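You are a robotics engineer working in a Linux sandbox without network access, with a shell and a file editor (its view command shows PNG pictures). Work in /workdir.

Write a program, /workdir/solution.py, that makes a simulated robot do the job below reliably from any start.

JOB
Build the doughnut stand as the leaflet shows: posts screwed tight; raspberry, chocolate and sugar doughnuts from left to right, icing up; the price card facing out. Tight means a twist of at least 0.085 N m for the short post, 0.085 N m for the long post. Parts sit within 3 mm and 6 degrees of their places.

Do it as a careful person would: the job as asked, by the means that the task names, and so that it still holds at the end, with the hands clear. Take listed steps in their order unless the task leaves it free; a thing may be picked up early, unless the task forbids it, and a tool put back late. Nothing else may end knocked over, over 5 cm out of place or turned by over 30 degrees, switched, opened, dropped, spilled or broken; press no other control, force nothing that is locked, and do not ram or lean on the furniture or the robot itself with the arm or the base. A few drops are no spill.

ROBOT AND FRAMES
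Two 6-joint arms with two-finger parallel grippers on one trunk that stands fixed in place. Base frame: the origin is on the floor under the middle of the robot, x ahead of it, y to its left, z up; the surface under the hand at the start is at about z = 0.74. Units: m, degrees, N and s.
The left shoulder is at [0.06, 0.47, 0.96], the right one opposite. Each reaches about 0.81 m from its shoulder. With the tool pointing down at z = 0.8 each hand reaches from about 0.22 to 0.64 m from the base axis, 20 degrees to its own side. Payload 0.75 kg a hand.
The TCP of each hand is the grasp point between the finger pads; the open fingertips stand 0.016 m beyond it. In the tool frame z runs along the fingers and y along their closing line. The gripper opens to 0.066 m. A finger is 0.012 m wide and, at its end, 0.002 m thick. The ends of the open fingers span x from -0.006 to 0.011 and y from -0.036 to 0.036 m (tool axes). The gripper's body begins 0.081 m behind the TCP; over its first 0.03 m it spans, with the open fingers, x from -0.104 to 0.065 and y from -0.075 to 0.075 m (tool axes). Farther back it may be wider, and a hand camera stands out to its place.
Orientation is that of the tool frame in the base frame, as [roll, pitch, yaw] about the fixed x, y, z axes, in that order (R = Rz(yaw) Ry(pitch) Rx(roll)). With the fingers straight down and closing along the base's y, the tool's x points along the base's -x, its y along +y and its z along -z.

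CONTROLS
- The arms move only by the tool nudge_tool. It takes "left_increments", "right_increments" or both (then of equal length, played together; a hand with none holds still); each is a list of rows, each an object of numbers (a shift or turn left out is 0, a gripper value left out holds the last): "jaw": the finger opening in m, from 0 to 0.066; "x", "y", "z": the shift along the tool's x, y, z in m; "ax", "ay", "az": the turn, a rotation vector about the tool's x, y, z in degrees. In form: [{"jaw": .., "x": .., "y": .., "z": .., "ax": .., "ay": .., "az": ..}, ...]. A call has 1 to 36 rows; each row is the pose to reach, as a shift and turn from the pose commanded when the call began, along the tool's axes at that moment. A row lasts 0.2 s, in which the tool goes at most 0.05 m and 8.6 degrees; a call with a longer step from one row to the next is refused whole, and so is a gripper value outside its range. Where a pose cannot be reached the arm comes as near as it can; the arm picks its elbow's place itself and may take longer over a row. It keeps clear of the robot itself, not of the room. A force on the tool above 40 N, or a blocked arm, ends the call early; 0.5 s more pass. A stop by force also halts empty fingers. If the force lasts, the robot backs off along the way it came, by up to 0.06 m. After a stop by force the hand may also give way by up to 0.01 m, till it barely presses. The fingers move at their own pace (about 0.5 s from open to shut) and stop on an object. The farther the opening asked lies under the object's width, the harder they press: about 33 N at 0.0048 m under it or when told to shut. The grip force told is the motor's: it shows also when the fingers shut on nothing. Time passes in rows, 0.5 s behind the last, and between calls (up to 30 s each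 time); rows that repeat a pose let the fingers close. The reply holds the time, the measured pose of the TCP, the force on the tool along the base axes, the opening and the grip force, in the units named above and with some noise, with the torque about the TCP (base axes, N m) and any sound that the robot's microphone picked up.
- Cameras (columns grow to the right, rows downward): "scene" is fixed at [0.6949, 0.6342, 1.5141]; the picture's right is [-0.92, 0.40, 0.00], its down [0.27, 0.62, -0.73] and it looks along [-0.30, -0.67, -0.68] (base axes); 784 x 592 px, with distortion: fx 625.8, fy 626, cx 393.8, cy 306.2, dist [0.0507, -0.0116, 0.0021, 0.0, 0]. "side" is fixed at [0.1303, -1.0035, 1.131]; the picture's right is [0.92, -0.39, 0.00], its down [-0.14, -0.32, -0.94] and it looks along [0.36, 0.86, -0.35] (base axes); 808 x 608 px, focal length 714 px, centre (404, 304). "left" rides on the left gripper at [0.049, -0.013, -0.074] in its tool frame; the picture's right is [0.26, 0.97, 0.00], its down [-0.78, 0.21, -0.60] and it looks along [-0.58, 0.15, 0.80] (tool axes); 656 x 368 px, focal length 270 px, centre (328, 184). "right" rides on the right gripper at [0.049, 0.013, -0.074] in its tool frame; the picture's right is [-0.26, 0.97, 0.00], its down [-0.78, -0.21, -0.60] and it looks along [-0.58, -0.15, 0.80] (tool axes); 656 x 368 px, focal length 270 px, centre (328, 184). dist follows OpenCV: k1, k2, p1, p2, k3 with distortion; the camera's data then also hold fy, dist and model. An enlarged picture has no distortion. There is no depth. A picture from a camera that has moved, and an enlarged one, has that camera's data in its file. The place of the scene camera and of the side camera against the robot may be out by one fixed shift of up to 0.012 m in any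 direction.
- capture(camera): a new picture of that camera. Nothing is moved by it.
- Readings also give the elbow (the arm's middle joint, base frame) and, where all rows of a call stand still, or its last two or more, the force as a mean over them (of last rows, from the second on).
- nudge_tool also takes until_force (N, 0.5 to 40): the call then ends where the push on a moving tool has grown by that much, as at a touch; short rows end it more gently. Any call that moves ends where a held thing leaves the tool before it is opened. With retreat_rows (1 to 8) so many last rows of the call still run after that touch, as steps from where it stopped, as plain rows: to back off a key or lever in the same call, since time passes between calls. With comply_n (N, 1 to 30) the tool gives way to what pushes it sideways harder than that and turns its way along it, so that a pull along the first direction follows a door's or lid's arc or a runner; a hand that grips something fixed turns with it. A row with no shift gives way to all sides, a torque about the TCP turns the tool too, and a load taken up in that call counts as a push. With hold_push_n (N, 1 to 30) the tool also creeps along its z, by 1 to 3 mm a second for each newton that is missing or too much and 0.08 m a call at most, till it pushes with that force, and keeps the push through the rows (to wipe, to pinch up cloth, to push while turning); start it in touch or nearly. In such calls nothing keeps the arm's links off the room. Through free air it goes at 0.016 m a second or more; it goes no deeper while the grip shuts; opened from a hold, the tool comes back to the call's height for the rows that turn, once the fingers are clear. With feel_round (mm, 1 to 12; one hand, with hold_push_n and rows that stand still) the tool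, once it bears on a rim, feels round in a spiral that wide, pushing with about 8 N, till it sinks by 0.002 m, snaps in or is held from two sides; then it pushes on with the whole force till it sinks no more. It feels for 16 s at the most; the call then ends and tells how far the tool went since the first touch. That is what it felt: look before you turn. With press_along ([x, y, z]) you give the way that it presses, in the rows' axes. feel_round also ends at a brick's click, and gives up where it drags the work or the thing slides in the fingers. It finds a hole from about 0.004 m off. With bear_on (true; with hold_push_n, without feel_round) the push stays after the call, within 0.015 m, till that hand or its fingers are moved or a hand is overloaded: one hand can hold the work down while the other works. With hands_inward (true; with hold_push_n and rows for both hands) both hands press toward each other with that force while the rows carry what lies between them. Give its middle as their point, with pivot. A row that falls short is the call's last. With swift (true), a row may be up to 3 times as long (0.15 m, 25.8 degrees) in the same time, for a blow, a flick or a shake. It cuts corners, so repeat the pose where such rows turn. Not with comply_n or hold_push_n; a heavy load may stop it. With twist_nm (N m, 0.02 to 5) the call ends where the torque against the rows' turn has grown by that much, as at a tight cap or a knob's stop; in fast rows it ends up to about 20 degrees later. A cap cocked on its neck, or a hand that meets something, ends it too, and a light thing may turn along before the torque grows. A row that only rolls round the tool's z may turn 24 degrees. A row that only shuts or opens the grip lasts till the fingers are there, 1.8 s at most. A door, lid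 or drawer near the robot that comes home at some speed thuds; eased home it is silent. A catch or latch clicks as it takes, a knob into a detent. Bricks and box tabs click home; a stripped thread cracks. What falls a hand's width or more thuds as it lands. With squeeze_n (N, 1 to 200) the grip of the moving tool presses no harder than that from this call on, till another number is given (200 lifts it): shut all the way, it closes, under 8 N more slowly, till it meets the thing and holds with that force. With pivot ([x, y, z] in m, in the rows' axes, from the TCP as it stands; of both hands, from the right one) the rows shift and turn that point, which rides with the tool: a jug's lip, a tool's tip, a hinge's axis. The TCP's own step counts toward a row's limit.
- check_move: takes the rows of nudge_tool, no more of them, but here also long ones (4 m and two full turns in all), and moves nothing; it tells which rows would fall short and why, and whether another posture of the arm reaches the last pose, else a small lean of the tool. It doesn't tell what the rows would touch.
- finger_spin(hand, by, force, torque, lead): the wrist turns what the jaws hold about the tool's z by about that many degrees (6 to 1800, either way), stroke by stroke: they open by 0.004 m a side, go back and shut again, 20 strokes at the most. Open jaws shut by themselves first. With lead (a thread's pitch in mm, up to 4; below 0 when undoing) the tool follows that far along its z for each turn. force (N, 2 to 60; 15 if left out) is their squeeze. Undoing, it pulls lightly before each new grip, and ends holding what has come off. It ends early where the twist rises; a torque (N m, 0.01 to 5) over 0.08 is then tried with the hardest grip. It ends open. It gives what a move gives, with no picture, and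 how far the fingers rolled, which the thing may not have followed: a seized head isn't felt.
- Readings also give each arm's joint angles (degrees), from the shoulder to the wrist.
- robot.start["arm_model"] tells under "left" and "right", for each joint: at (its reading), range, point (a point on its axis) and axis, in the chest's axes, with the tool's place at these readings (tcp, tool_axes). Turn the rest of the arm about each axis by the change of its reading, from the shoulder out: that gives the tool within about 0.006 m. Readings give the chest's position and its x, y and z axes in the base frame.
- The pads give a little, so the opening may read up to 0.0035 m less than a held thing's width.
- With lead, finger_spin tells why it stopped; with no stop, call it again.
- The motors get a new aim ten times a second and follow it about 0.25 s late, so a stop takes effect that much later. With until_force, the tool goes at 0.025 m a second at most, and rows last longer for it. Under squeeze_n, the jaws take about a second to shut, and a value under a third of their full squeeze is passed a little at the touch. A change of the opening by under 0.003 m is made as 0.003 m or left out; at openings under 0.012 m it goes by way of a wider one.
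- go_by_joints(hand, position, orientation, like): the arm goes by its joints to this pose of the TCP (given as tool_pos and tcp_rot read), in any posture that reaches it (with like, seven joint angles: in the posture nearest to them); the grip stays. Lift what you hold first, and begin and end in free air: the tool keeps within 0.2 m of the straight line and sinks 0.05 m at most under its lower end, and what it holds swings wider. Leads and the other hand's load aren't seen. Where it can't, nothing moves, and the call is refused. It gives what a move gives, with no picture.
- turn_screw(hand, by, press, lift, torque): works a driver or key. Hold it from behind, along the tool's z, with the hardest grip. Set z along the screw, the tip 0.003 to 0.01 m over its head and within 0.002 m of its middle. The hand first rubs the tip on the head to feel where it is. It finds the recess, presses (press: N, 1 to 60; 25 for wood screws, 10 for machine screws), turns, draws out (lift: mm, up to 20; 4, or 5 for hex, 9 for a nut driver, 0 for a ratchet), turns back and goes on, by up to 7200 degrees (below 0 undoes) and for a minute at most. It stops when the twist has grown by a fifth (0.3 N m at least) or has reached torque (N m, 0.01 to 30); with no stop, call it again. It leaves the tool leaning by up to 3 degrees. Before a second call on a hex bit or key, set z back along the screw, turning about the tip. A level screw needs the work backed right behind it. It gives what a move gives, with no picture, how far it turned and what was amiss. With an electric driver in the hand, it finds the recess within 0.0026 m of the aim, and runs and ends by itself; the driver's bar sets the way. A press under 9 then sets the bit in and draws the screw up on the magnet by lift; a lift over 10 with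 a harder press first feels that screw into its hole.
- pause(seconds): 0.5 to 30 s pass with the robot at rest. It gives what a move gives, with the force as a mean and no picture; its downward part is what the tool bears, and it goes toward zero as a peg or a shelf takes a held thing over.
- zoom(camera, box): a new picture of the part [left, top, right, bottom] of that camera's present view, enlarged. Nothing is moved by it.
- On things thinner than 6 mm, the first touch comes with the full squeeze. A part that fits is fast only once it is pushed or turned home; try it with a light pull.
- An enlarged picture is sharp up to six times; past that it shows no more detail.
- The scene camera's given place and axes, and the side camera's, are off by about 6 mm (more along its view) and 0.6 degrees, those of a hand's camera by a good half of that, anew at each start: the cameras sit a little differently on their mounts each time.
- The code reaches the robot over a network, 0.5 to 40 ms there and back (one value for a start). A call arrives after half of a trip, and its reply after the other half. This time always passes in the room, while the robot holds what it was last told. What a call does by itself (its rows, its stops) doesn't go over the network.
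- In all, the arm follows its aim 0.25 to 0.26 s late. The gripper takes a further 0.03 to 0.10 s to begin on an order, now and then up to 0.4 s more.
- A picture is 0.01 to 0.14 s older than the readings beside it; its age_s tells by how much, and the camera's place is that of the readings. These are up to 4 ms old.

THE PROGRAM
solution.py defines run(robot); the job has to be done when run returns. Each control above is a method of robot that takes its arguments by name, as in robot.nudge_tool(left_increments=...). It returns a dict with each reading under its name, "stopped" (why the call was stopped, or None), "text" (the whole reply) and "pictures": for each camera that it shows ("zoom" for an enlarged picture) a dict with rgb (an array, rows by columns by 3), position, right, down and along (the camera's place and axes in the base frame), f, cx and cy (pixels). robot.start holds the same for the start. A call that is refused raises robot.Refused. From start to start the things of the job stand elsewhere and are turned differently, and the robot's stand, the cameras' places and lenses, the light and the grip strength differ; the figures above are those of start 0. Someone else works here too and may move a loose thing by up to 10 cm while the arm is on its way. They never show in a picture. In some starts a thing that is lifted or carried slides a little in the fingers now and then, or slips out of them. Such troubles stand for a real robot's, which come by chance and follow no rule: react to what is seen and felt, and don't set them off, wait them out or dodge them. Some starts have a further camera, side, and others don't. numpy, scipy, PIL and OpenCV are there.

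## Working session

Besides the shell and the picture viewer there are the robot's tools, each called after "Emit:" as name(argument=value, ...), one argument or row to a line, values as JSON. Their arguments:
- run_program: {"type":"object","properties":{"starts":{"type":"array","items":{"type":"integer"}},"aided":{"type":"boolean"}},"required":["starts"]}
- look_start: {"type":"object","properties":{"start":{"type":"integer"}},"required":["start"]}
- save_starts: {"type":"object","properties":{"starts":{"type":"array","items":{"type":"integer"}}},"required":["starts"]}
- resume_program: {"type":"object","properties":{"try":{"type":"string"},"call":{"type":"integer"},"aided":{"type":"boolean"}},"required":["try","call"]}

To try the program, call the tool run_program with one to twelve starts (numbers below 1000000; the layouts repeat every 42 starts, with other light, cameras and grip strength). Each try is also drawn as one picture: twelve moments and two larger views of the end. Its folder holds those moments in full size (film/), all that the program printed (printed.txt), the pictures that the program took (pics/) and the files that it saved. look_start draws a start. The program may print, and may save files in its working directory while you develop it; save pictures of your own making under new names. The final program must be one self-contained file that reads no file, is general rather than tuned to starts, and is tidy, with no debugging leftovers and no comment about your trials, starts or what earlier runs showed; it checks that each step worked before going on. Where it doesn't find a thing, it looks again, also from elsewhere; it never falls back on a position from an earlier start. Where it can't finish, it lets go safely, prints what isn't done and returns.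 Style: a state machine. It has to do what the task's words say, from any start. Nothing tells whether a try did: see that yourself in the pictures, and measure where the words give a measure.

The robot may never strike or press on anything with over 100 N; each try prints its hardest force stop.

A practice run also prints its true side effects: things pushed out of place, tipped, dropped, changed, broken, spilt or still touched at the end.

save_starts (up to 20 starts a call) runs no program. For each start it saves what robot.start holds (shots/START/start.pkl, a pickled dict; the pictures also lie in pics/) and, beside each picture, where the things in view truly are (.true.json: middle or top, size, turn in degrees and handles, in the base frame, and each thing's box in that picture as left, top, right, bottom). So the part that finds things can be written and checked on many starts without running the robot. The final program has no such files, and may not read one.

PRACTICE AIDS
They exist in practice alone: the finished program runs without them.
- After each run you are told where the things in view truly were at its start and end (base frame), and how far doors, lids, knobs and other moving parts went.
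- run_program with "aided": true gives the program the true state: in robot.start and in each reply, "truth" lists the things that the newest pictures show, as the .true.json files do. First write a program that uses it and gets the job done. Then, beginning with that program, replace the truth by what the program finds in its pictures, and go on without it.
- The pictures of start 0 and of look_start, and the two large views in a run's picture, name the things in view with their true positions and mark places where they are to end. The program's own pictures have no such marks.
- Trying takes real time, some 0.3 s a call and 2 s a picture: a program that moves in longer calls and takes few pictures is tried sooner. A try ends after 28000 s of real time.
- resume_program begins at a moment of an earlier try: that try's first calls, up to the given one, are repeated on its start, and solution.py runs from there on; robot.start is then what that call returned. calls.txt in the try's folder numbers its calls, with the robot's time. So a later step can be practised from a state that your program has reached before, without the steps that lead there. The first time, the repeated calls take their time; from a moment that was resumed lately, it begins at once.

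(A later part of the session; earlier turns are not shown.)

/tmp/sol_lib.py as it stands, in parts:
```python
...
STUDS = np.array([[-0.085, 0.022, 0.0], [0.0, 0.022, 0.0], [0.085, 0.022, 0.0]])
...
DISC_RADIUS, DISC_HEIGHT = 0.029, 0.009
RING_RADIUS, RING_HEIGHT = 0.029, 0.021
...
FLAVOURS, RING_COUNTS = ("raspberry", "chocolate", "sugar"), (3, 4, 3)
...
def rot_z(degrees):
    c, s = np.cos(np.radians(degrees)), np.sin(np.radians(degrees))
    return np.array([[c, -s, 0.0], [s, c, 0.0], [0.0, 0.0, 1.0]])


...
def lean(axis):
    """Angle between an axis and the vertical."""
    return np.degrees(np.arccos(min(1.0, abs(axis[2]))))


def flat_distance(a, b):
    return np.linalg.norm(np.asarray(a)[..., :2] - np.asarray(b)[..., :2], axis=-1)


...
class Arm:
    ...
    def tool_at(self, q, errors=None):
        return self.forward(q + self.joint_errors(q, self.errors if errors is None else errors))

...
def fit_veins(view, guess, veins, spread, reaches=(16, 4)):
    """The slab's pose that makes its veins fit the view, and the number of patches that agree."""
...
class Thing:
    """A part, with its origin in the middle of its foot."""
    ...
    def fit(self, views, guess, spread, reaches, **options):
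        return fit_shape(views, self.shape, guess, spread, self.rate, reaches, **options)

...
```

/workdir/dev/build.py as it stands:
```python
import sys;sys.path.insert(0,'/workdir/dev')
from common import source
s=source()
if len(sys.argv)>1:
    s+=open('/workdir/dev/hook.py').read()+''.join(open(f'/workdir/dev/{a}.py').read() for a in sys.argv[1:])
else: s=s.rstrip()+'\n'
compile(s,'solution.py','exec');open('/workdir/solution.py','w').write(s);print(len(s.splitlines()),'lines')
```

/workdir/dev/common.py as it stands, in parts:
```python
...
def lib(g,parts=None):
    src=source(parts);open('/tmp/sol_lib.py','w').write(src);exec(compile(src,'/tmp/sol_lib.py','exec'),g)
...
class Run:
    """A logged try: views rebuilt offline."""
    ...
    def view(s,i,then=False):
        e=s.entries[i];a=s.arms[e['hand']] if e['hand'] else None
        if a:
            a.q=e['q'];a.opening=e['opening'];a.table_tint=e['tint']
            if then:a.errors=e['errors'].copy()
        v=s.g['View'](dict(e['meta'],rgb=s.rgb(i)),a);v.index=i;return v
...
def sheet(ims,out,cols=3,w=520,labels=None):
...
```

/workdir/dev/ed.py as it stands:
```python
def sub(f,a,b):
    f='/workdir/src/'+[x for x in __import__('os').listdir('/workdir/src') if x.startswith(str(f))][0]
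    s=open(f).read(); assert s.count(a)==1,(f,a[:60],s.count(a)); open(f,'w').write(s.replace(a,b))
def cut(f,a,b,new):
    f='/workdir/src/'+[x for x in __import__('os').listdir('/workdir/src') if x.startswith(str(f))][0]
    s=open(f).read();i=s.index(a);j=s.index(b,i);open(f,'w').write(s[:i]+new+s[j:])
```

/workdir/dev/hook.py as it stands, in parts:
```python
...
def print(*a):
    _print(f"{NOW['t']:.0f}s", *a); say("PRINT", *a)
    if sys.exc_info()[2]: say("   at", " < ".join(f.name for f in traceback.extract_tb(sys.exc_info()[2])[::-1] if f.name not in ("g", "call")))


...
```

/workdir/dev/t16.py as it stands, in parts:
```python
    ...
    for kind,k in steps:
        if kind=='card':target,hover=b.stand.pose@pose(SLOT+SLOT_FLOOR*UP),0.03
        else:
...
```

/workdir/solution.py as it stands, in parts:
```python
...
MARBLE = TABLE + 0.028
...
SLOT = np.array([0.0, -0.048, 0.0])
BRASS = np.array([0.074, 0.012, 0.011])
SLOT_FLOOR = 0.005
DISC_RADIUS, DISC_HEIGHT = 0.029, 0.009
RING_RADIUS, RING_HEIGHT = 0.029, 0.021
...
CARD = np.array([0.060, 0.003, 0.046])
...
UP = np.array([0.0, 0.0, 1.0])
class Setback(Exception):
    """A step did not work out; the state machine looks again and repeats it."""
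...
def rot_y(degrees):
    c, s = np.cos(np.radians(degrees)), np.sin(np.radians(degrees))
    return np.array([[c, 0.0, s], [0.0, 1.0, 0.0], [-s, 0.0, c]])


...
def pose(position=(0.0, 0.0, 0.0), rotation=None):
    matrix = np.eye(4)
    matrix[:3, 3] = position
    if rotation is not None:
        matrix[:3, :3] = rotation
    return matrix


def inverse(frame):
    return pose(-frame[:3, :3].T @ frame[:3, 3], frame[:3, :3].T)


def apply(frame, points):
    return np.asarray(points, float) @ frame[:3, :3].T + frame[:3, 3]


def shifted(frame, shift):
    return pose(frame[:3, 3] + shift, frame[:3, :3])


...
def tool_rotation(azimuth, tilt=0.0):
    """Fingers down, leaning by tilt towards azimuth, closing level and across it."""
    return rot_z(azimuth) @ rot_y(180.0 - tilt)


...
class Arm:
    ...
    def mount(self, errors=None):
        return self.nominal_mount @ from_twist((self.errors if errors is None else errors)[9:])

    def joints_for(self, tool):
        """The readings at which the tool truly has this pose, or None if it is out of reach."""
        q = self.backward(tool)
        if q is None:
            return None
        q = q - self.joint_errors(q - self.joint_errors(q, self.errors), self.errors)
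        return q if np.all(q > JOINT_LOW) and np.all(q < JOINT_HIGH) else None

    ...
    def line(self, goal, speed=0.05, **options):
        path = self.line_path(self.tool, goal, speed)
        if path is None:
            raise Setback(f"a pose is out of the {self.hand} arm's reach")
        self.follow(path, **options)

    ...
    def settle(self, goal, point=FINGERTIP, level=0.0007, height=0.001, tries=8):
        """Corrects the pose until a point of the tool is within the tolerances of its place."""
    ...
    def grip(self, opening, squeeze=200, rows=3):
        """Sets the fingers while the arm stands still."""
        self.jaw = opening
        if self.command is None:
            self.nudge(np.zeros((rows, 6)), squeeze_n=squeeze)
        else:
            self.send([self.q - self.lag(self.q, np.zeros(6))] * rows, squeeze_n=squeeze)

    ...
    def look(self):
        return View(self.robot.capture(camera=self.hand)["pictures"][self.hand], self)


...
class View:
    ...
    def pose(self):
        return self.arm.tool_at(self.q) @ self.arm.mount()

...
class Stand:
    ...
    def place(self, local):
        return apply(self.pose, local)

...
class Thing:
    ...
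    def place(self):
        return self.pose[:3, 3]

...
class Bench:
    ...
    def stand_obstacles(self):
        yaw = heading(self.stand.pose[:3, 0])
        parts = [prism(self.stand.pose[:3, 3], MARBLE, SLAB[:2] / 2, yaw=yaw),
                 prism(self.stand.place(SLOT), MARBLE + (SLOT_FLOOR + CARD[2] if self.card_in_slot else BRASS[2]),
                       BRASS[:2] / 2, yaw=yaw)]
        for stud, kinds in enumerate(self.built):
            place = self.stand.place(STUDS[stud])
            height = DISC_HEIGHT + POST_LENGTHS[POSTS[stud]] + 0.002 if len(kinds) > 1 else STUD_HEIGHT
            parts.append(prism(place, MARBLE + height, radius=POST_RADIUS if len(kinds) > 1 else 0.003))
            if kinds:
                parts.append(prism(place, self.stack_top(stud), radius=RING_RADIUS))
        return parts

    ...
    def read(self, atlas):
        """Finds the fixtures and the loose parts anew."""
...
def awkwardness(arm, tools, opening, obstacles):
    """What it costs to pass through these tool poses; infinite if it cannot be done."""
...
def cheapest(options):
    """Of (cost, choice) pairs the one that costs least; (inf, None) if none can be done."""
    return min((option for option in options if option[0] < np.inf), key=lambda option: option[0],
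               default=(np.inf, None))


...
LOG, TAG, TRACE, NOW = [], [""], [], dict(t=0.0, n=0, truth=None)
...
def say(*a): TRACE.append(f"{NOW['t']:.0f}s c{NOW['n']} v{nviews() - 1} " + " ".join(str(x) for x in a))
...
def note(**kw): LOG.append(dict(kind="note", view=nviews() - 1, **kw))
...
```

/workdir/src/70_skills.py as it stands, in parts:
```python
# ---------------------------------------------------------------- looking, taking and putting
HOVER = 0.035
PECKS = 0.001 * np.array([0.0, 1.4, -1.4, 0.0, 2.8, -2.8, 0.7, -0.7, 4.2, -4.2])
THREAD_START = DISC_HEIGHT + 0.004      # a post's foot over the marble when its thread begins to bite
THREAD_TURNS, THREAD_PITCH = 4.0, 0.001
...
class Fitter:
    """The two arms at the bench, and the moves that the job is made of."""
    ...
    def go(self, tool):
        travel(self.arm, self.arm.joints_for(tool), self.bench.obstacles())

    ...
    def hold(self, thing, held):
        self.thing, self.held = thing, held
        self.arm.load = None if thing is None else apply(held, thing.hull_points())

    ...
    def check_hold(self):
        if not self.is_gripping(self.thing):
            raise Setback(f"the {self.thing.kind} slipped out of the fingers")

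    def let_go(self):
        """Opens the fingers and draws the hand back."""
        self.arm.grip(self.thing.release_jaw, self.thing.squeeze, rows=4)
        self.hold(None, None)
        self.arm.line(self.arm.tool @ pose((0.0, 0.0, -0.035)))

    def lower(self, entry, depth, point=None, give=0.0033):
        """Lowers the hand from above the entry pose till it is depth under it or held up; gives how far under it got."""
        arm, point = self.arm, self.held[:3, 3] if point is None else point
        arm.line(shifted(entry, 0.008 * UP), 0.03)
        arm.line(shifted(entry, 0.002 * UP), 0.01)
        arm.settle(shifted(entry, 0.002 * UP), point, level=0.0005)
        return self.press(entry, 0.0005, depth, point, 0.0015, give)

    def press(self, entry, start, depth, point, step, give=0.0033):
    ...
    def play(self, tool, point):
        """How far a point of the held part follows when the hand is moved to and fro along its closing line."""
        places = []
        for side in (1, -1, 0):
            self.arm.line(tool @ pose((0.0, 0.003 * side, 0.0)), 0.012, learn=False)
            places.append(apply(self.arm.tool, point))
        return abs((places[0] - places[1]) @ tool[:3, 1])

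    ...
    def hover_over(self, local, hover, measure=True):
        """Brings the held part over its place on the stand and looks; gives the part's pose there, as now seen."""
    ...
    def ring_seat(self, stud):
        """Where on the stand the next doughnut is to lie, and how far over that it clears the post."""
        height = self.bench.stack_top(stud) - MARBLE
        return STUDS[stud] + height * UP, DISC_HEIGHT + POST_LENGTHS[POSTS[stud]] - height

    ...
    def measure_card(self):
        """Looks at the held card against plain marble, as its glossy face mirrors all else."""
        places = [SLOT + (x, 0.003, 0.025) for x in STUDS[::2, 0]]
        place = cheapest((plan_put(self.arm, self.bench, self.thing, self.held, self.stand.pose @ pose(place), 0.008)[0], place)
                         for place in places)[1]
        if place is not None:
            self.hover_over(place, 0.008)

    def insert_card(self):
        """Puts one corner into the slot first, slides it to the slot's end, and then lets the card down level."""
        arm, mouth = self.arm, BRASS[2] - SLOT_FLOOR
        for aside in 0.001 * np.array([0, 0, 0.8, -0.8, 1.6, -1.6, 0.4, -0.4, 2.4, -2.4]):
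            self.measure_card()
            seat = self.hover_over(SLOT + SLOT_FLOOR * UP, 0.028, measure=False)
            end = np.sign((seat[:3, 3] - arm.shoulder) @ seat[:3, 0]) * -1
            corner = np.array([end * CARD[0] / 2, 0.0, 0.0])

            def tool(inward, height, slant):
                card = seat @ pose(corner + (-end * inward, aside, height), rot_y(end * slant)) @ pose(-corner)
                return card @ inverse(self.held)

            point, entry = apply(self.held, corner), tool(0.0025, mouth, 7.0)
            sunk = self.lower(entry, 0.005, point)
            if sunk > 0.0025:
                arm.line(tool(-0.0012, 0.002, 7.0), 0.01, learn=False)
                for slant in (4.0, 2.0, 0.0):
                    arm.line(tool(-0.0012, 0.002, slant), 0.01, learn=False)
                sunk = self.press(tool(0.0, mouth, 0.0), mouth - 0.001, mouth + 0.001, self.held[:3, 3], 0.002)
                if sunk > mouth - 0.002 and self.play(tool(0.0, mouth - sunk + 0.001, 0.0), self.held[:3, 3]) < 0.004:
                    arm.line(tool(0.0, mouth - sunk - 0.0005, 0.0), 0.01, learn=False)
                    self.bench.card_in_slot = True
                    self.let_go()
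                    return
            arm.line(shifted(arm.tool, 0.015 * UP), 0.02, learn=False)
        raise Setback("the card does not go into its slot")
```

```bash
cd /workdir/dev; grep -n "SLOT_FLOOR" ../src/*.py | cut -c1-150; cat > e.py <<'EOF'
from ed import *
sub(10,"SLOT_FLOOR = 0.005\n","")
sub(60,"MARBLE + (SLOT_FLOOR + CARD[2] if","MARBLE + (CARD[2] if")
sub(80,'''SLOT + SLOT_FLOOR * UP, 0.028''','''SLOT, CARD_HOVER''')
sub(70,"HOVER = 0.035\n","HOVER, CARD_HOVER = 0.035, 0.033\n")
s=open('../src/70_skills.py').read();i=s.index('    def insert_card(self):')
open('../src/70_skills.py','w').write(s[:i]+'''    def insert_card(self):
        """Puts one corner into the slot first, slides it to the slot's end, and then lets the card down level."""
        arm = self.arm
        for aside, beyond in CARD_TRIES:
            self.measure_card()
            mouth = shifted(self.hover_over(SLOT, CARD_HOVER, measure=False), BRASS[2] * UP)
            end = np.sign((arm.shoulder - mouth[:3, 3]) @ mouth[:3, 0])
            corner, middle = np.array([end * CARD[0] / 2, 0.0, 0.0]), self.held[:3, 3]

            def tool(outward, depth, slant):
                card = mouth @ pose(corner + (end * outward, aside, -depth), rot_y(end * slant)) @ pose(-corner)
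                return card @ inverse(self.held)

            if self.lower(tool(-0.0025, 0.0, 7.0), 0.005, apply(self.held, corner)) > 0.0025:
                for slant in (7.0, 4.0, 2.0, 0.0):
                    arm.line(tool(beyond, 0.004, slant), 0.01, learn=False)
                sunk = self.press(tool(0.0, 0.0, 0.0), 0.005, 0.007, middle, 0.002)
                if sunk > 0.004 and self.play(tool(0.0, sunk - 0.001, 0.0), middle) < 0.004:
                    if self.press(tool(0.0, 0.0, 0.0), 0.008, BRASS[2] + 0.001, middle, 0.002) > BRASS[2] - 0.0025:
                        self.bench.card_in_slot = True
                        self.let_go()
                        return
            arm.line(shifted(arm.tool, 0.02 * UP), 0.02, learn=False)
        raise Setback("the card does not go into its slot")


''')
sub(70,"THREAD_START =","""CARD_TRIES = 0.001 * np.array([(0.0, 1.5), (0.0, 2.5), (0.8, 2.0), (-0.8, 2.0), (1.6, 1.5), (-1.6, 1.5), (0.4, 3.0), (-0.4, 3.0)])
THREAD_START =""")
EOF
python3 e.py; sed -i 's/SLOT+SLOT_FLOOR\*UP/SLOT/' t16.py
cat > x_ring.py <<'EOF'
def _tagged_look(arm, tag):
    old, TAG[0] = TAG[0], tag
    v = arm.look(); TAG[0] = old
    return v
def _thread_ring(self, stud):
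    say("thread_ring", stud); TAG[0] = "thread_ring"
    local, over = self.ring_seat(stud)
    seat = self.hover_over(local, over + 0.015)
    tool = pose(seat[:3, 3] - self.arm.tool[:3, :3] @ self.held[:3, 3], self.arm.tool[:3, :3])
    entry = shifted(tool, (MARBLE + local[2] + over + 0.004 - seat[2, 3]) * UP)
    self.arm.line(entry, 0.02)
    self.arm.settle(entry, self.held[:3, 3], level=0.001, height=0.002, tries=3)
    self.arm.line(shifted(tool, 0.009 * UP), 0.035)
    self.arm.line(shifted(tool, 0.003 * UP), 0.012)
    ok = self.arm.settle(shifted(tool, 0.003 * UP), self.held[:3, 3], level=0.0006, height=0.002, tries=4)
    self.check_hold()
    _tagged_look(self.arm, "ringA")
    note(what="ring", stud=stud, level=len(self.bench.built[stud]) - 2, seat=seat, held=self.held, ok=ok, stand=self.stand.pose, kind_=self.thing.kind)
    self.bench.built[stud].append(self.thing.kind)
    self.arm.grip(self.thing.release_jaw, self.thing.squeeze, rows=4)
    _tagged_look(self.arm, "ringB")
    self.hold(None, None)
    self.arm.line(self.arm.tool @ pose((0.0, 0.0, -0.035)))
    _tagged_look(self.arm, "ringC")
    arm, top, obstacles = self.arm, self.stand.place(local + 0.01 * UP), self.bench.obstacles()
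    def option(az, tilt):
        R = tool_rotation(az, tilt); T = pose(top + (over + 0.075) * UP - R @ arm.mount()[:3, 3], R)
        return awkwardness(arm, [T], 0.066, obstacles) + np.abs(arm.joints_for(T) - arm.q).max() / 60 if arm.joints_for(T) is not None else np.inf, T
    T = cheapest(option(az, t) for az in range(0, 360, 15) for t in (22, 28))[1]
    if T is not None:
        self.go(T); _tagged_look(arm, "ringD")
    TAG[0] = ""
Fitter.thread_ring = _thread_ring
EOF
cd ..; python3 dev/build.py x_ring; grep -n "SLOT_FLOOR" solution.py
```

```text
../src/10_head.py:20:SLOT_FLOOR = 0.005
../src/60_bench.py:44:                 prism(self.stand.place(SLOT), MARBLE + (SLOT_FLOOR + CARD[2] if self.card_in_slot else BRASS[2]),
../src/70_skills.py:402:        arm, mouth = self.arm, BRASS[2] - SLOT_FLOOR
../src/70_skills.py:405:            seat = self.hover_over(SLOT + SLOT_FLOOR * UP, 0.028, measure=False)
../src/80_machine.py:113:        if self.fetch("card", SLOT + SLOT_FLOOR * UP, 0.028):
2323 lines
```

Emit:
run_program(
  starts=[14,17,20,22],
  aided=true,
)

```text
start 14: the program ran to its end; ended at 1970 s after 1326 calls; force stops 0; side effects: none; picture: runs/034_start14/film.png
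truly, at the start (base frame, m): marble stand base middle [0.51, 0.04, 0.762], turned -80.0 degrees; price card middle [0.332, 0.248, 0.775], turned -79.0 degrees; slate disc middle [0.692, 0.286, 0.744], turned 6.0 degrees; mini raspberry doughnut middle [0.485, -0.258, 0.756], turned 86.0 degrees; mini raspberry doughnut middle [0.672, -0.258, 0.756], turned 92.0 degrees; mini raspberry doughnut middle [0.446, -0.504, 0.75], turned 103.0 degrees; slate disc middle [0.456, 0.349, 0.744], turned -122.0 degrees; mini chocolate doughnut middle [0.4, -0.252, 0.756], turned -73.0 degrees; mini chocolate doughnut middle [0.576, -0.179, 0.756], turned -6.0 degrees; mini chocolate doughnut middle [0.563, -0.349, 0.756], turned 61.0 degrees; mini chocolate doughnut middle [0.491, -0.173, 0.756], turned 128.0 degrees; slate disc middle [0.646, 0.132, 0.744], turned -99.0 degrees; mini sugar doughnut middle [0.479, -0.343, 0.756], turned -165.0 degrees; mini sugar doughnut middle [0.667, -0.405, 0.755], turned 96.0 degrees; mini sugar doughnut middle [0.57, -0.264, 0.756], turned -31.0 degrees; short post middle [0.598, 0.325, 0.79], turned -93.0 degrees
truly, at the end (base frame, m): marble stand base middle [0.442, 0.164, 0.762], turned -102.0 degrees; price card middle [0.395, 0.172, 0.791], turned -102.0 degrees; slate disc middle [0.446, 0.076, 0.772], turned 54.0 degrees; mini raspberry doughnut middle [0.48, 0.243, 0.787], turned 114.0 degrees; mini raspberry doughnut middle [0.48, 0.242, 0.829], turned 150.0 degrees; mini raspberry doughnut middle [0.48, 0.241, 0.808], turned 158.0 degrees; slate disc middle [0.481, 0.243, 0.772], turned -94.0 degrees; mini chocolate doughnut middle [0.464, 0.156, 0.808], turned -51.0 degrees; mini chocolate doughnut middle [0.463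, 0.159, 0.85], turned 31.0 degrees; mini chocolate doughnut middle [0.463, 0.159, 0.829], turned 89.0 degrees; mini chocolate doughnut middle [0.463, 0.159, 0.787], turned 148.0 degrees; slate disc middle [0.462, 0.16, 0.772], turned 35.0 degrees; mini sugar doughnut middle [0.447, 0.074, 0.808], turned -28.0 degrees; mini sugar doughnut middle [0.445, 0.075, 0.829], turned -115.0 degrees; mini sugar doughnut middle [0.445, 0.075, 0.787], turned 14.0 degrees; short post middle [0.48, 0.242, 0.819], turned -147.0 degrees
326s Setback in DISCS: no disc can be brought to the stand
383s Setback in DISCS: no disc can be brought to the stand
445s Setback in DISCS: no disc can be brought to the stand
509s Setback in DISCS: no disc can be brought to the stand
570s Setback in DISCS: no disc can be brought to the stand
1478s Setback in DOUGHNUTS: the left arm was stopped: stopped in row 5 (left hand): the held thing left the tool; the commanded pose is now the measured one
calls 1326 t 1970.1 views 319 cpu 85 MB 449

start 17: the program ran to its end; ended at 1974 s after 1508 calls; force stops 0; side effects: stand card is still touched; picture: runs/034_start17/film.png
truly, at the start (base frame, m): marble stand base middle [0.419, 0.044, 0.762], turned -81.0 degrees; price card middle [0.305, 0.318, 0.775], turned -77.0 degrees; slate disc middle [0.469, 0.344, 0.744], turned -114.0 degrees; mini raspberry doughnut middle [0.403, -0.322, 0.756], turned 102.0 degrees; mini raspberry doughnut middle [0.606, -0.285, 0.756], turned 12.0 degrees; mini raspberry doughnut middle [0.315, -0.452, 0.756], turned 67.0 degrees; slate disc middle [0.599, 0.484, 0.744], turned 54.0 degrees; mini chocolate doughnut middle [0.32, -0.34, 0.756], turned -57.0 degrees; mini chocolate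 doughnut middle [0.469, -0.222, 0.756], turned 10.0 degrees; mini chocolate doughnut middle [0.503, -0.388, 0.756], turned 77.0 degrees; mini chocolate doughnut middle [0.386, -0.239, 0.756], turned 144.0 degrees; slate disc middle [0.562, 0.06, 0.744], turned -94.0 degrees; mini sugar doughnut middle [0.42, -0.406, 0.756], turned -149.0 degrees; mini sugar doughnut middle [0.635, -0.366, 0.755], turned 12.0 degrees; mini sugar doughnut middle [0.486, -0.305, 0.756], turned -15.0 degrees; short post middle [0.597, 0.312, 0.79], turned -84.0 degrees
truly, at the end (base frame, m): marble stand base middle [0.394, 0.028, 0.762], turned -85.0 degrees; price card middle [0.275, 0.567, 1.024], turned 19.0 degrees; slate disc middle [0.417, 0.03, 0.772], turned 71.0 degrees; mini raspberry doughnut middle [0.408, 0.115, 0.787], turned 88.0 degrees; mini raspberry doughnut middle [0.413, 0.115, 0.829], turned 30.0 degrees; mini raspberry doughnut middle [0.41, 0.115, 0.808], turned 81.0 degrees; slate disc middle [0.41, 0.115, 0.772], turned 9.0 degrees; mini chocolate doughnut middle [0.416, 0.031, 0.85], turned -154.0 degrees; mini chocolate doughnut middle [0.416, 0.028, 0.808], turned 98.0 degrees; mini chocolate doughnut middle [0.416, 0.031, 0.787], turned 111.0 degrees; mini chocolate doughnut middle [0.415, 0.031, 0.829], turned 127.0 degrees; slate disc middle [0.422, -0.055, 0.772], turned -137.0 degrees; mini sugar doughnut middle [0.424, -0.055, 0.787], turned -84.0 degrees; mini sugar doughnut middle [0.424, -0.052, 0.829], turned 76.0 degrees; mini sugar doughnut middle [0.423, -0.054, 0.808], turned 70.0 degrees; short post middle [0.409, 0.115, 0.819], turned -88.0 degrees
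997s Setback in DOUGHNUTS: a raspberry is not where it was
1373s Setback in CARD: there is no room to fit the card
1519s Setback in CARD: there is no room to fit the card
1688s Setback in CARD: the card does not go into its slot
1862s Setback in CARD: the card does not go into its slot
1932s Setback in CARD: there is no room to fit the card
1945s Setback in CARD: there is no room to fit the card
1956s Setback in CARD: there is no room to fit the card
1969s Setback in CARD: there is no room to fit the card
calls 1508 t 1973.9 views 256 cpu 72 MB 429

start 20: the program ran to its end; ended at 1453 s after 1008 calls; force stops 0; side effects: none; picture: runs/034_start20/film.png
truly, at the start (base frame, m): marble stand base middle [0.5, 0.03, 0.762], turned -90.0 degrees; price card middle [0.484, 0.25, 0.775], turned -79.0 degrees; slate disc middle [0.52, 0.35, 0.744], turned -122.0 degrees; mini raspberry doughnut middle [0.433, -0.267, 0.756], turned 88.0 degrees; mini raspberry doughnut middle [0.603, -0.273, 0.756], turned 155.0 degrees; mini raspberry doughnut middle [0.351, -0.491, 0.75], turned -157.0 degrees; slate disc middle [0.359, -0.016, 0.744], turned -162.0 degrees; mini chocolate doughnut middle [0.348, -0.264, 0.756], turned -71.0 degrees; mini chocolate doughnut middle [0.521, -0.185, 0.756], turned -4.0 degrees; mini chocolate doughnut middle [0.515, -0.355, 0.756], turned 63.0 degrees; mini chocolate doughnut middle [0.436, -0.182, 0.756], turned 130.0 degrees; slate disc middle [0.62, -0.033, 0.744], turned -16.0 degrees; mini sugar doughnut middle [0.43, -0.352, 0.756], turned -163.0 degrees; mini sugar doughnut middle [0.713, -0.351, 0.75], turned -2.0 degrees; mini sugar doughnut middle [0.518, -0.27, 0.756], turned -29.0 degrees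; short post middle [0.645, 0.325, 0.79], turned -86.0 degrees
truly, at the end (base frame, m): marble stand base middle [0.371, 0.043, 0.762], turned -86.0 degrees; price card middle [0.323, 0.04, 0.791], turned -86.0 degrees; slate disc middle [0.387, 0.129, 0.772], turned -158.0 degrees; mini raspberry doughnut middle [0.388, 0.131, 0.808], turned -48.0 degrees; mini raspberry doughnut middle [0.385, 0.129, 0.787], turned 69.0 degrees; mini raspberry doughnut middle [0.386, 0.13, 0.829], turned 117.0 degrees; slate disc middle [0.394, 0.044, 0.772], turned -118.0 degrees; mini chocolate doughnut middle [0.392, 0.046, 0.85], turned -168.0 degrees; mini chocolate doughnut middle [0.394, 0.046, 0.787], turned 30.0 degrees; mini chocolate doughnut middle [0.394, 0.045, 0.829], turned 100.0 degrees; mini chocolate doughnut middle [0.394, 0.046, 0.808], turned 144.0 degrees; slate disc middle [0.4, -0.04, 0.772], turned 28.0 degrees; mini sugar doughnut middle [0.399, -0.041, 0.787], turned -118.0 degrees; mini sugar doughnut middle [0.399, -0.041, 0.829], turned 42.0 degrees; mini sugar doughnut middle [0.398, -0.041, 0.808], turned 26.0 degrees; short post middle [0.387, 0.129, 0.819], turned -167.0 degrees
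154s Setback in PLACE_BASE: a disc is not where it was
992s Setback in DOUGHNUTS: there is no room to fit the raspberry
1004s Setback in DOUGHNUTS: there is no room to fit the raspberry
1100s Setback in DOUGHNUTS: there is no room to fit the raspberry
1111s Setback in DOUGHNUTS: there is no room to fit the raspberry
calls 1008 t 1453.0 views 209 cpu 58 MB 428

start 22: the program ran to its end; ended at 1386 s after 982 calls; force stops 0; side effects: none; picture: runs/034_start22/film.png
truly, at the start (base frame, m): marble stand base middle [0.402, 0.064, 0.762], turned -76.0 degrees; price card middle [0.276, 0.28, 0.775], turned -86.0 degrees; slate disc middle [0.444, 0.265, 0.744], turned -170.0 degrees; mini raspberry doughnut middle [0.418, -0.294, 0.756], turned 103.0 degrees; mini raspberry doughnut middle [0.573, -0.213, 0.756], turned -54.0 degrees; mini raspberry doughnut middle [0.335, -0.418, 0.756], turned 45.0 degrees; slate disc middle [0.306, 0.476, 0.744], turned 38.0 degrees; mini chocolate doughnut middle [0.331, -0.292, 0.756], turned -89.0 degrees; mini chocolate doughnut middle [0.481, -0.192, 0.756], turned 11.0 degrees; mini chocolate doughnut middle [0.52, -0.358, 0.756], turned 78.0 degrees; mini chocolate doughnut middle [0.398, -0.212, 0.756], turned 145.0 degrees; slate disc middle [0.603, 0.136, 0.744], turned -25.0 degrees; mini sugar doughnut middle [0.437, -0.377, 0.756], turned -148.0 degrees; mini sugar doughnut middle [0.648, -0.367, 0.755], turned -102.0 degrees; mini sugar doughnut middle [0.5, -0.275, 0.756], turned -14.0 degrees; short post middle [0.607, 0.302, 0.79], turned -103.0 degrees
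truly, at the end (base frame, m): marble stand base middle [0.363, 0.042, 0.762], turned -82.0 degrees; price card middle [0.315, 0.037, 0.791], turned -83.0 degrees; slate disc middle [0.373, 0.13, 0.772], turned 177.0 degrees; mini raspberry doughnut middle [0.373, 0.13, 0.808], turned -128.0 degrees; mini raspberry doughnut middle [0.374, 0.129, 0.829], turned 18.0 degrees; mini raspberry doughnut middle [0.374, 0.13, 0.787], turned 144.0 degrees; slate disc middle [0.385, 0.046, 0.772], turned 26.0 degrees; mini chocolate doughnut middle [0.384, 0.046, 0.85], turned -173.0 degrees; mini chocolate doughnut middle [0.386, 0.048, 0.808], turned 11.0 degrees; mini chocolate doughnut middle [0.385, 0.045, 0.787], turned 117.0 degrees; mini chocolate doughnut middle [0.385, 0.045, 0.829], turned 165.0 degrees; slate disc middle [0.396, -0.038, 0.772], turned -117.0 degrees; mini sugar doughnut middle [0.397, -0.04, 0.787], turned -69.0 degrees; mini sugar doughnut middle [0.395, -0.038, 0.829], turned -52.0 degrees; mini sugar doughnut middle [0.396, -0.04, 0.808], turned 43.0 degrees; short post middle [0.374, 0.129, 0.819], turned -144.0 degrees
876s Setback in DOUGHNUTS: a raspberry is not where it was
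calls 982 t 1385.9 views 195 cpu 53 MB 428
```

```bash
cd /workdir/dev; cat > t44.py <<'EOF'
from common import *
lib(globals())
def ring_records(r):
    """per ring: note, views by tag, truths by tag"""
    out=[];last=None;pend=None
    for e in r.log:
        if e['kind']=='call' and e['name']=='capture':last=e['truth']
        if e['kind']=='view' and e['tag']=='ringA':out.append(dict(v={},t={}))
        if e['kind']=='view' and e['tag'][:4]=='ring':out[-1]['v'][e['tag'][4]]=e['index'];out[-1]['t'][e['tag'][4]]=last
        if e.get('what')=='ring':out[-1].update(e)
    return out
def true_stand(r):
    """mean of the true stud places from base, discs and posts, per ring time"""
    def f(truth):
        b=[t for t in truth if 'base' in t['name']]
        return b and pose(np.r_[b[0]['centre'][:2],MARBLE],rot_z(b[0]['yaw']))
    return f
def near(truth,word,p,dz=0.03):
    c=[t for t in truth if word in t['name'] and flat_distance(t['centre'],p)<0.012 and abs(t['centre'][2]-p[2])<dz]
    return max(c,key=lambda t:t['centre'][2]) if c else None
if __name__=='__main__':
  for name in sys.argv[1:]:
    r=Run(name,globals());print(name)
    for R in ring_records(r):
        B=[true_stand(r)(t) for t in R['t'].values()];B=[b for b in B if len(b)]
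        if not B:print('nobase');continue
        stud=apply(B[0],STUDS[R['stud']]);ref=[stud[:2]]
        for t in R['t'].values():
            for w,z in(('disc',.772),('post',.82)):
                x=near(t,w,np.r_[stud[:2],z])
                if x:ref.append(x['centre'][:2])
        ref=np.unique(np.round(ref,5),axis=0).mean(0)
        v=r.view(R['v']['A'],True);T=v.arm.tool_at(v.q);y=T[:2,1]/np.linalg.norm(T[:2,1]);x=np.array([y[1],-y[0]]);x*=np.sign(x@T[:2,0])
        z=.7875+.021*R['level'];o=f"s{R['stud']}k{R['level']} {v.arm.hand[0]}{lean(T[:3,2]):3.0f} ok{int(R['ok'])}"
        for k in 'ABCD':
            t=k in R['t'] and near(R['t'][k],R['kind_'],np.r_[ref,z+.01],.025)
            if t:d=(np.array(t['centre'][:2])-ref)*1e3;o+=f" |{k} {d@x:4.1f} {d@y:4.1f} z{(t['centre'][2]-z)*1e3:3.0f} t{t['tilt']:2.0f}"
            else:o+=f" |{k}         -         "
        S=fit_veins(v,R['stand'],[e for e in r.notes if e['what']=='bench'][-1]['veins'],(0.004,0.004,0.001,0.01,0.01,0.4))
        d=((T@R['held'])[:2,3]-apply(S[0],STUDS[R['stud']])[:2])*1e3
        print(o,f"| seen {d@x:4.1f} {d@y:4.1f} n{S[1]}")
EOF
python3 t44.py 034_start14 034_start17 034_start20 034_start22
```

```text
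034_start14
s0k0 l  9 ok1 |A  0.0 -0.9 z  5 t 1 |B  0.8 -0.3 z -0 t 0 |C  0.8 -0.3 z -0 t 0 |D  0.8 -0.3 z -0 t 0 | seen  0.0 -0.1 n19
s0k1 l  2 ok1 |A -0.1 -0.9 z  3 t 3 |B -1.0 -1.4 z -0 t 0 |C -1.0 -1.4 z -0 t 0 |D -1.0 -1.4 z -0 t 0 | seen -0.0 -0.3 n22
s0k2 l  2 ok1 |A  1.6 -0.8 z  4 t 3 |B  0.2 -0.9 z -1 t 0 |C  0.2 -0.9 z -1 t 0 |D  0.2 -0.9 z -1 t 0 | seen  0.3  0.1 n32
s1k0 l 12 ok1 |A -0.3 -1.0 z 19 t 2 |B -1.6 -0.6 z -0 t 0 |C -1.6 -0.6 z -0 t 0 |D -1.6 -0.6 z -0 t 0 | seen  0.9  0.0 n18
s1k1 l  1 ok0 |A -2.9 -0.7 z  7 t 1 |B -3.7 -1.3 z -0 t 0 |C -3.7 -1.3 z -0 t 0 |D -3.7 -1.3 z -0 t 0 | seen -0.4 -0.5 n22
s1k2 l  0 ok1 |A  0.1 -1.0 z  3 t 1 |B -0.7 -0.4 z -1 t 0 |C -0.7 -0.4 z -1 t 0 |D -0.7 -0.4 z -1 t 0 | seen -0.0  0.2 n14
s1k3 l  1 ok1 |A  0.8 -0.3 z  2 t 1 |B -0.7 -0.4 z -1 t 0 |C -0.7 -0.4 z -1 t 0 |D -0.7 -0.4 z -1 t 0 | seen  0.9  0.0 n9
s2k0 r 26 ok1 |A  0.1 -0.1 z  6 t 4 |B  1.5 -0.1 z -0 t 0 |C  1.5 -0.1 z -0 t 0 |D         -          | seen -0.1  0.4 n9
s2k1 l  7 ok0 |A -0.9 -2.2 z  5 t 1 |B  0.5 -2.3 z -0 t 0 |C  0.5 -2.3 z -0 t 0 |D  0.5 -2.3 z -0 t 0 | seen -0.6 -1.0 n10
s2k2 l  1 ok1 |A  1.4 -0.3 z  4 t 2 |B  1.4 -0.3 z -1 t 0 |C  1.4 -0.3 z -1 t 0 |D  1.4 -0.3 z -1 t 0 | seen -0.2  0.8 n8
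034_start17
s0k0 l  1 ok1 |A  0.9 -0.7 z 11 t 0 |B  0.9 -0.7 z -0 t 0 |C  0.9 -0.7 z -0 t 0 |D  0.9 -0.7 z -0 t 0 | seen -0.1 -0.4 n22
s0k1 l  2 ok0 |A  1.0 -0.6 z  4 t 2 |B  0.2  0.0 z -0 t 0 |C  0.2  0.0 z -0 t 0 |D  0.2  0.0 z -0 t 0 | seen -0.2 -0.5 n34
s0k2 l 19 ok1 |A  0.2 -0.0 z  4 t 1 |B  1.6 -0.0 z -1 t 0 |C  1.6 -0.0 z -1 t 0 |D  1.6 -0.0 z -1 t 0 | seen  0.3 -0.0 n55
s1k0 r 18 ok0 |A -0.8  0.8 z 24 t 2 |B -0.8  0.8 z -0 t 0 |C -0.8  0.8 z -0 t 0 |D         -          | seen -1.4  0.2 n39
s1k1 r 16 ok0 |A  1.1  0.0 z  5 t 4 |B  2.0 -0.4 z -0 t 0 |C  2.0 -0.4 z -0 t 0 |D         -          | seen  1.3 -0.7 n39
s1k2 r 21 ok0 |A -0.6  1.0 z -1 t 0 |B -0.0  1.8 z -1 t 0 |C -0.0  1.8 z -1 t 0 |D         -          | seen -0.2 -0.9 n48
s1k3 r 19 ok1 |A -0.6  1.0 z  0 t 1 |B -0.6  1.0 z -1 t 0 |C -0.6  1.0 z -1 t 0 |D         -          | seen -0.8  0.4 n40
s2k0 r  2 ok0 |A  0.8 -1.6 z 11 t 2 |B -0.2 -1.3 z -0 t 0 |C -0.2 -1.3 z -0 t 0 |D -0.2 -1.3 z -0 t 0 | seen -0.1 -0.7 n10
s2k1 r  4 ok1 |A -1.7 -0.8 z  7 t 4 |B -0.8 -0.6 z -0 t 0 |C -0.8 -0.6 z -0 t 0 |D -0.8 -0.6 z -0 t 0 | seen -0.3 -0.2 n54
s2k2 r  0 ok0 |A -2.2 -0.8 z  1 t 0 |B -3.1 -0.6 z -1 t 0 |C -3.1 -0.6 z -1 t 0 |D -3.1 -0.6 z -1 t 0 | seen -0.0 -0.9 n19
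034_start20
s0k0 l 28 ok1 |A -1.9 -0.7 z  2 t 3 |B -1.9 -0.7 z -0 t 0 |C -1.9 -0.7 z -0 t 0 |D -1.9 -0.7 z -0 t 0 | seen -0.2 -0.2 n0
s0k1 l 18 ok1 |A -0.8  2.0 z  4 t 2 |B  0.6  2.0 z -0 t 0 |C  0.6  2.0 z -0 t 0 |D  0.6  2.0 z -0 t 0 | seen -0.4  0.7 n30
s0k2 l 15 ok1 |A  2.0  0.5 z  6 t 3 |B  1.3 -0.2 z -1 t 0 |C  1.3 -0.2 z -1 t 0 |D  1.3 -0.2 z -1 t 0 | seen  0.4  0.3 n29
s1k0 r 21 ok1 |A -1.8  0.3 z 20 t 2 |B -1.8  0.3 z -0 t 0 |C -1.8  0.3 z -0 t 0 |D         -          | seen  0.3 -0.1 n47
s1k1 r 22 ok1 |A -0.9  0.0 z  1 t 2 |B -1.7  0.6 z -0 t 0 |C -1.7  0.6 z -0 t 0 |D         -          | seen  0.4 -0.4 n51
s1k2 r 19 ok0 |A -1.8  0.3 z  4 t 1 |B -0.9 -0.2 z -1 t 0 |C -0.9 -0.2 z -1 t 0 |D         -          | seen -0.5 -0.0 n57
s1k3 r 21 ok0 |A -1.3  1.9 z  2 t 1 |B -1.3  1.9 z -1 t 0 |C -1.3  1.9 z -1 t 0 |D         -          | seen -1.0  0.9 n54
s2k0 r  2 ok0 |A  1.0  0.0 z 11 t 2 |B  1.0  0.0 z -0 t 0 |C  1.0  0.0 z -0 t 0 |D  1.0  0.0 z -0 t 0 | seen -0.4  0.2 n7
s2k1 r  4 ok1 |A  0.3  1.4 z  7 t 4 |B  1.2  1.1 z -0 t 0 |C  1.2  1.1 z -0 t 0 |D  1.2  1.1 z -0 t 0 | seen -0.8 -0.1 n6
s2k2 r 19 ok0 |A  1.0 -0.2 z  4 t 1 |B  1.0 -0.2 z -1 t 0 |C  1.0 -0.2 z -1 t 0 |D  1.0 -0.2 z -1 t 0 | seen  0.6 -1.0 n48
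034_start22
s0k0 l 20 ok1 |A  0.0  0.9 z  3 t 1 |B  0.0  0.9 z -0 t 0 |C  0.0  0.9 z -0 t 0 |D  0.0  0.9 z -0 t 0 | seen  0.5  0.0 n30
s0k1 l 17 ok1 |A  0.7  0.1 z  4 t 3 |B  0.7  0.1 z -0 t 0 |C  0.7  0.1 z -0 t 0 |D  0.7  0.1 z -0 t 0 | seen  0.7  0.0 n34
s0k2 l 19 ok1 |A -0.7  0.3 z  1 t 1 |B -0.7  0.3 z -1 t 0 |C -0.7  0.3 z -1 t 0 |D -0.7  0.3 z -1 t 0 | seen -0.2 -0.4 n38
s1k0 r 19 ok0 |A  0.4 -0.4 z 20 t 1 |B  0.4 -0.4 z -0 t 0 |C  0.4 -0.4 z -0 t 0 |D         -          | seen  1.2  0.3 n61
s1k1 r 23 ok1 |A -1.8 -0.2 z  3 t 0 |B -2.7  0.3 z -0 t 0 |C -2.7  0.3 z -0 t 0 |D         -          | seen  0.2  0.5 n51
s1k2 r 11 ok1 |A  0.4 -0.4 z  0 t 0 |B  0.4 -0.4 z -1 t 0 |C  0.4 -0.4 z -1 t 0 |D         -          | seen  0.1 -0.3 n60
s1k3 r 20 ok0 |A -0.3  1.0 z  0 t 0 |B -0.3  1.0 z -1 t 0 |C -0.3  1.0 z -1 t 0 |D         -          | seen  0.5 -0.1 n51
s2k0 r  2 ok0 |A  2.4 -0.8 z 12 t 2 |B  1.4 -0.7 z -0 t 0 |C  1.4 -0.7 z -0 t 0 |D  1.4 -0.7 z -0 t 0 | seen  0.2 -0.7 n3
s2k1 r  4 ok1 |A  0.5  0.2 z  4 t 2 |B  1.5  0.0 z -0 t 0 |C  1.5  0.0 z -0 t 0 |D  1.5  0.0 z -0 t 0 | seen  0.3  0.3 n5
s2k2 r 20 ok1 |A  0.0 -0.8 z  2 t 7 |B  0.2  1.4 z -1 t 0 |C  0.2  1.4 z -1 t 0 |D  0.2  1.4 z -1 t 0 | seen  0.3  0.0 n64
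```

```bash
cd /workdir/dev; cat > a.py <<'EOF'
from t44 import *
r=Run('034_start14',globals());RR=ring_records(r);ims=[];L=[]
for k in (1,3,4,8):
    for t in 'BCD':
        ims.append(r.rgb(RR[k]['v'][t]));L.append(f"{k}{t}")
sheet(ims,'a.png',3,520,L)
EOF
python3 a.py
```

```text
(no output)
```

View /workdir/out/a.png

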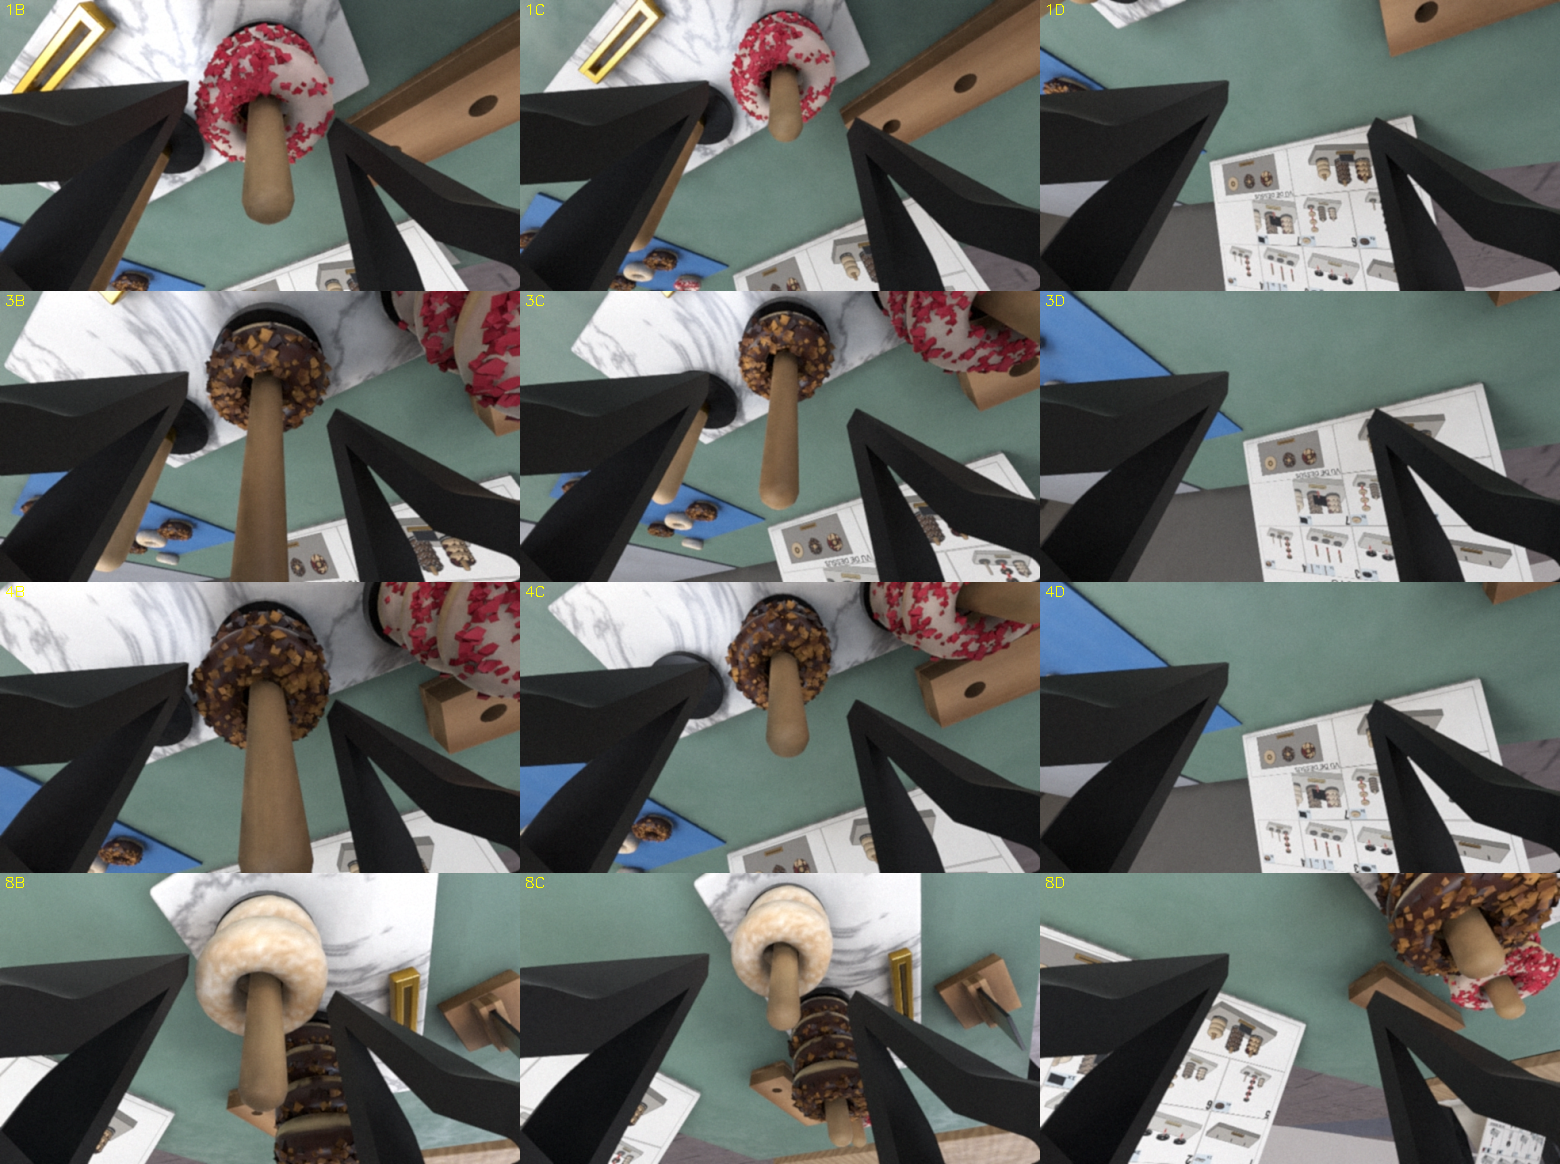

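```bash
cd /workdir/dev; cat > t45.py <<'EOF'
from t44 import *
import os
def dataset(names):
    out=[]
    for name in names:
        r=Run(name,globals());veins=[e for e in r.notes if e['what']=='bench'][-1]['veins'];RR=ring_records(r);recs=[]
        for R in RR:
            B=[true_stand(r)(t) for t in R['t'].values()];B=[b for b in B if len(b)]
            stud=apply(B[0],STUDS[R['stud']]);ref=[stud[:2]]
            for t in R['t'].values():
                for w,z in(('disc',.772),('post',.82)):
                    x=near(t,w,np.r_[stud[:2],z])
                    if x:ref.append(x['centre'][:2])
            ref=np.unique(np.round(ref,5),axis=0).mean(0)
            t=near(R['t']['C'],R['kind_'],np.r_[ref,.7875+.021*R['level']+.01],.025)
            d=dict(kind=R['kind_'],stud=R['stud'],level=R['level'],true=np.array(t['centre'][:2])-ref,yaw=t['yaw'],size=t['size'],name=name,seat=R['seat'],views={},stands={})
            for k in R['v']:
                v=r.view(R['v'][k],True);import copy;v.arm=copy.copy(v.arm)
                S,n=fit_veins(v,R['stand'],veins,(0.004,0.004,0.001,0.01,0.01,0.4))
                d['views'][k]=v;d['stands'][k]=(S,n)
            out.append(d)
    return out
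def axes(v):
    T=v.arm.tool_at(v.q);y=T[:2,1]/np.linalg.norm(T[:2,1]);x=np.array([y[1],-y[0]]);x*=np.sign(x@T[:2,0]);return np.array([x,y])
def centre(d,k):
    S,n=d['stands'][k]
    c=apply(S,STUDS[d['stud']]+(DISC_HEIGHT+RING_HEIGHT*d['level'])*UP) if n>=12 else d['seat'][:3,3]
    return c
if __name__=='__main__':
    D=dataset(['034_start14','034_start17','034_start20','034_start22']);print({(d['kind'],tuple(d['size'])) for d in D})
    ims=[]
    for k in 'BC':
      for mode in ('all','far'):
        E=[]
        for d in D:
            v=d['views'][k];c=centre(d,k);away=(c-v.pose[:3,3])*(1,1,0);away/=np.linalg.norm(away)
            keep=None if mode=='all' else (lambda p:p@away>-0.012)
            f,s=Thing(d['kind'],pose(c)).fit([v],pose(c),(0.003,0.003,0.0001,.01,.01,.01),(0.005,0.002,0.0015),keep=keep)
            e=axes(v)@((f[:2,3]-c[:2])-d['true'])*1e3;E.append([*e,s,FLAVOURS.index(d['kind'])])
        E=np.array(E)
        print(k,mode,' | '.join(f"{FLAVOURS[j][:4]} m{E[E[:,3]==j,:2].mean(0)} sd{E[E[:,3]==j,:2].std(0)} s{E[E[:,3]==j,2].mean():.2f}" for j in range(3)),'max',np.abs(E[:,:2]).max(0))
EOF
python3 t45.py
```

```text
{('raspberry', (0.056, 0.053, 0.021)), ('sugar', (0.056, 0.053, 0.021)), ('chocolate', (0.056, 0.053, 0.021))}
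B all rasp m[-0.54 -0.  ] sd[1.4  0.71] s0.47 | choc m[ 0.83 -1.01] sd[1.69 0.75] s0.39 | suga m[1.07 0.62] sd[1.44 0.9 ] s0.53 max [5.36 3.02]
B far rasp m[-1.33 -0.17] sd[1.15 0.67] s0.57 | choc m[-0.39 -1.05] sd[1.01 1.2 ] s0.49 | suga m[0.74 0.44] sd[2.92 0.75] s0.58 max [6.9  3.06]
C all rasp m[-0.57  0.19] sd[1.41 0.79] s0.49 | choc m[ 0.78 -0.83] sd[1.72 1.03] s0.40 | suga m[0.63 0.24] sd[0.97 0.48] s0.62 max [4.74 2.18]
C far rasp m[-1.06  0.15] sd[1.13 0.8 ] s0.62 | choc m[-0.79 -0.77] sd[1.08 1.14] s0.50 | suga m[0.39 0.32] sd[0.94 0.51] s0.68 max [2.44 2.44]
```

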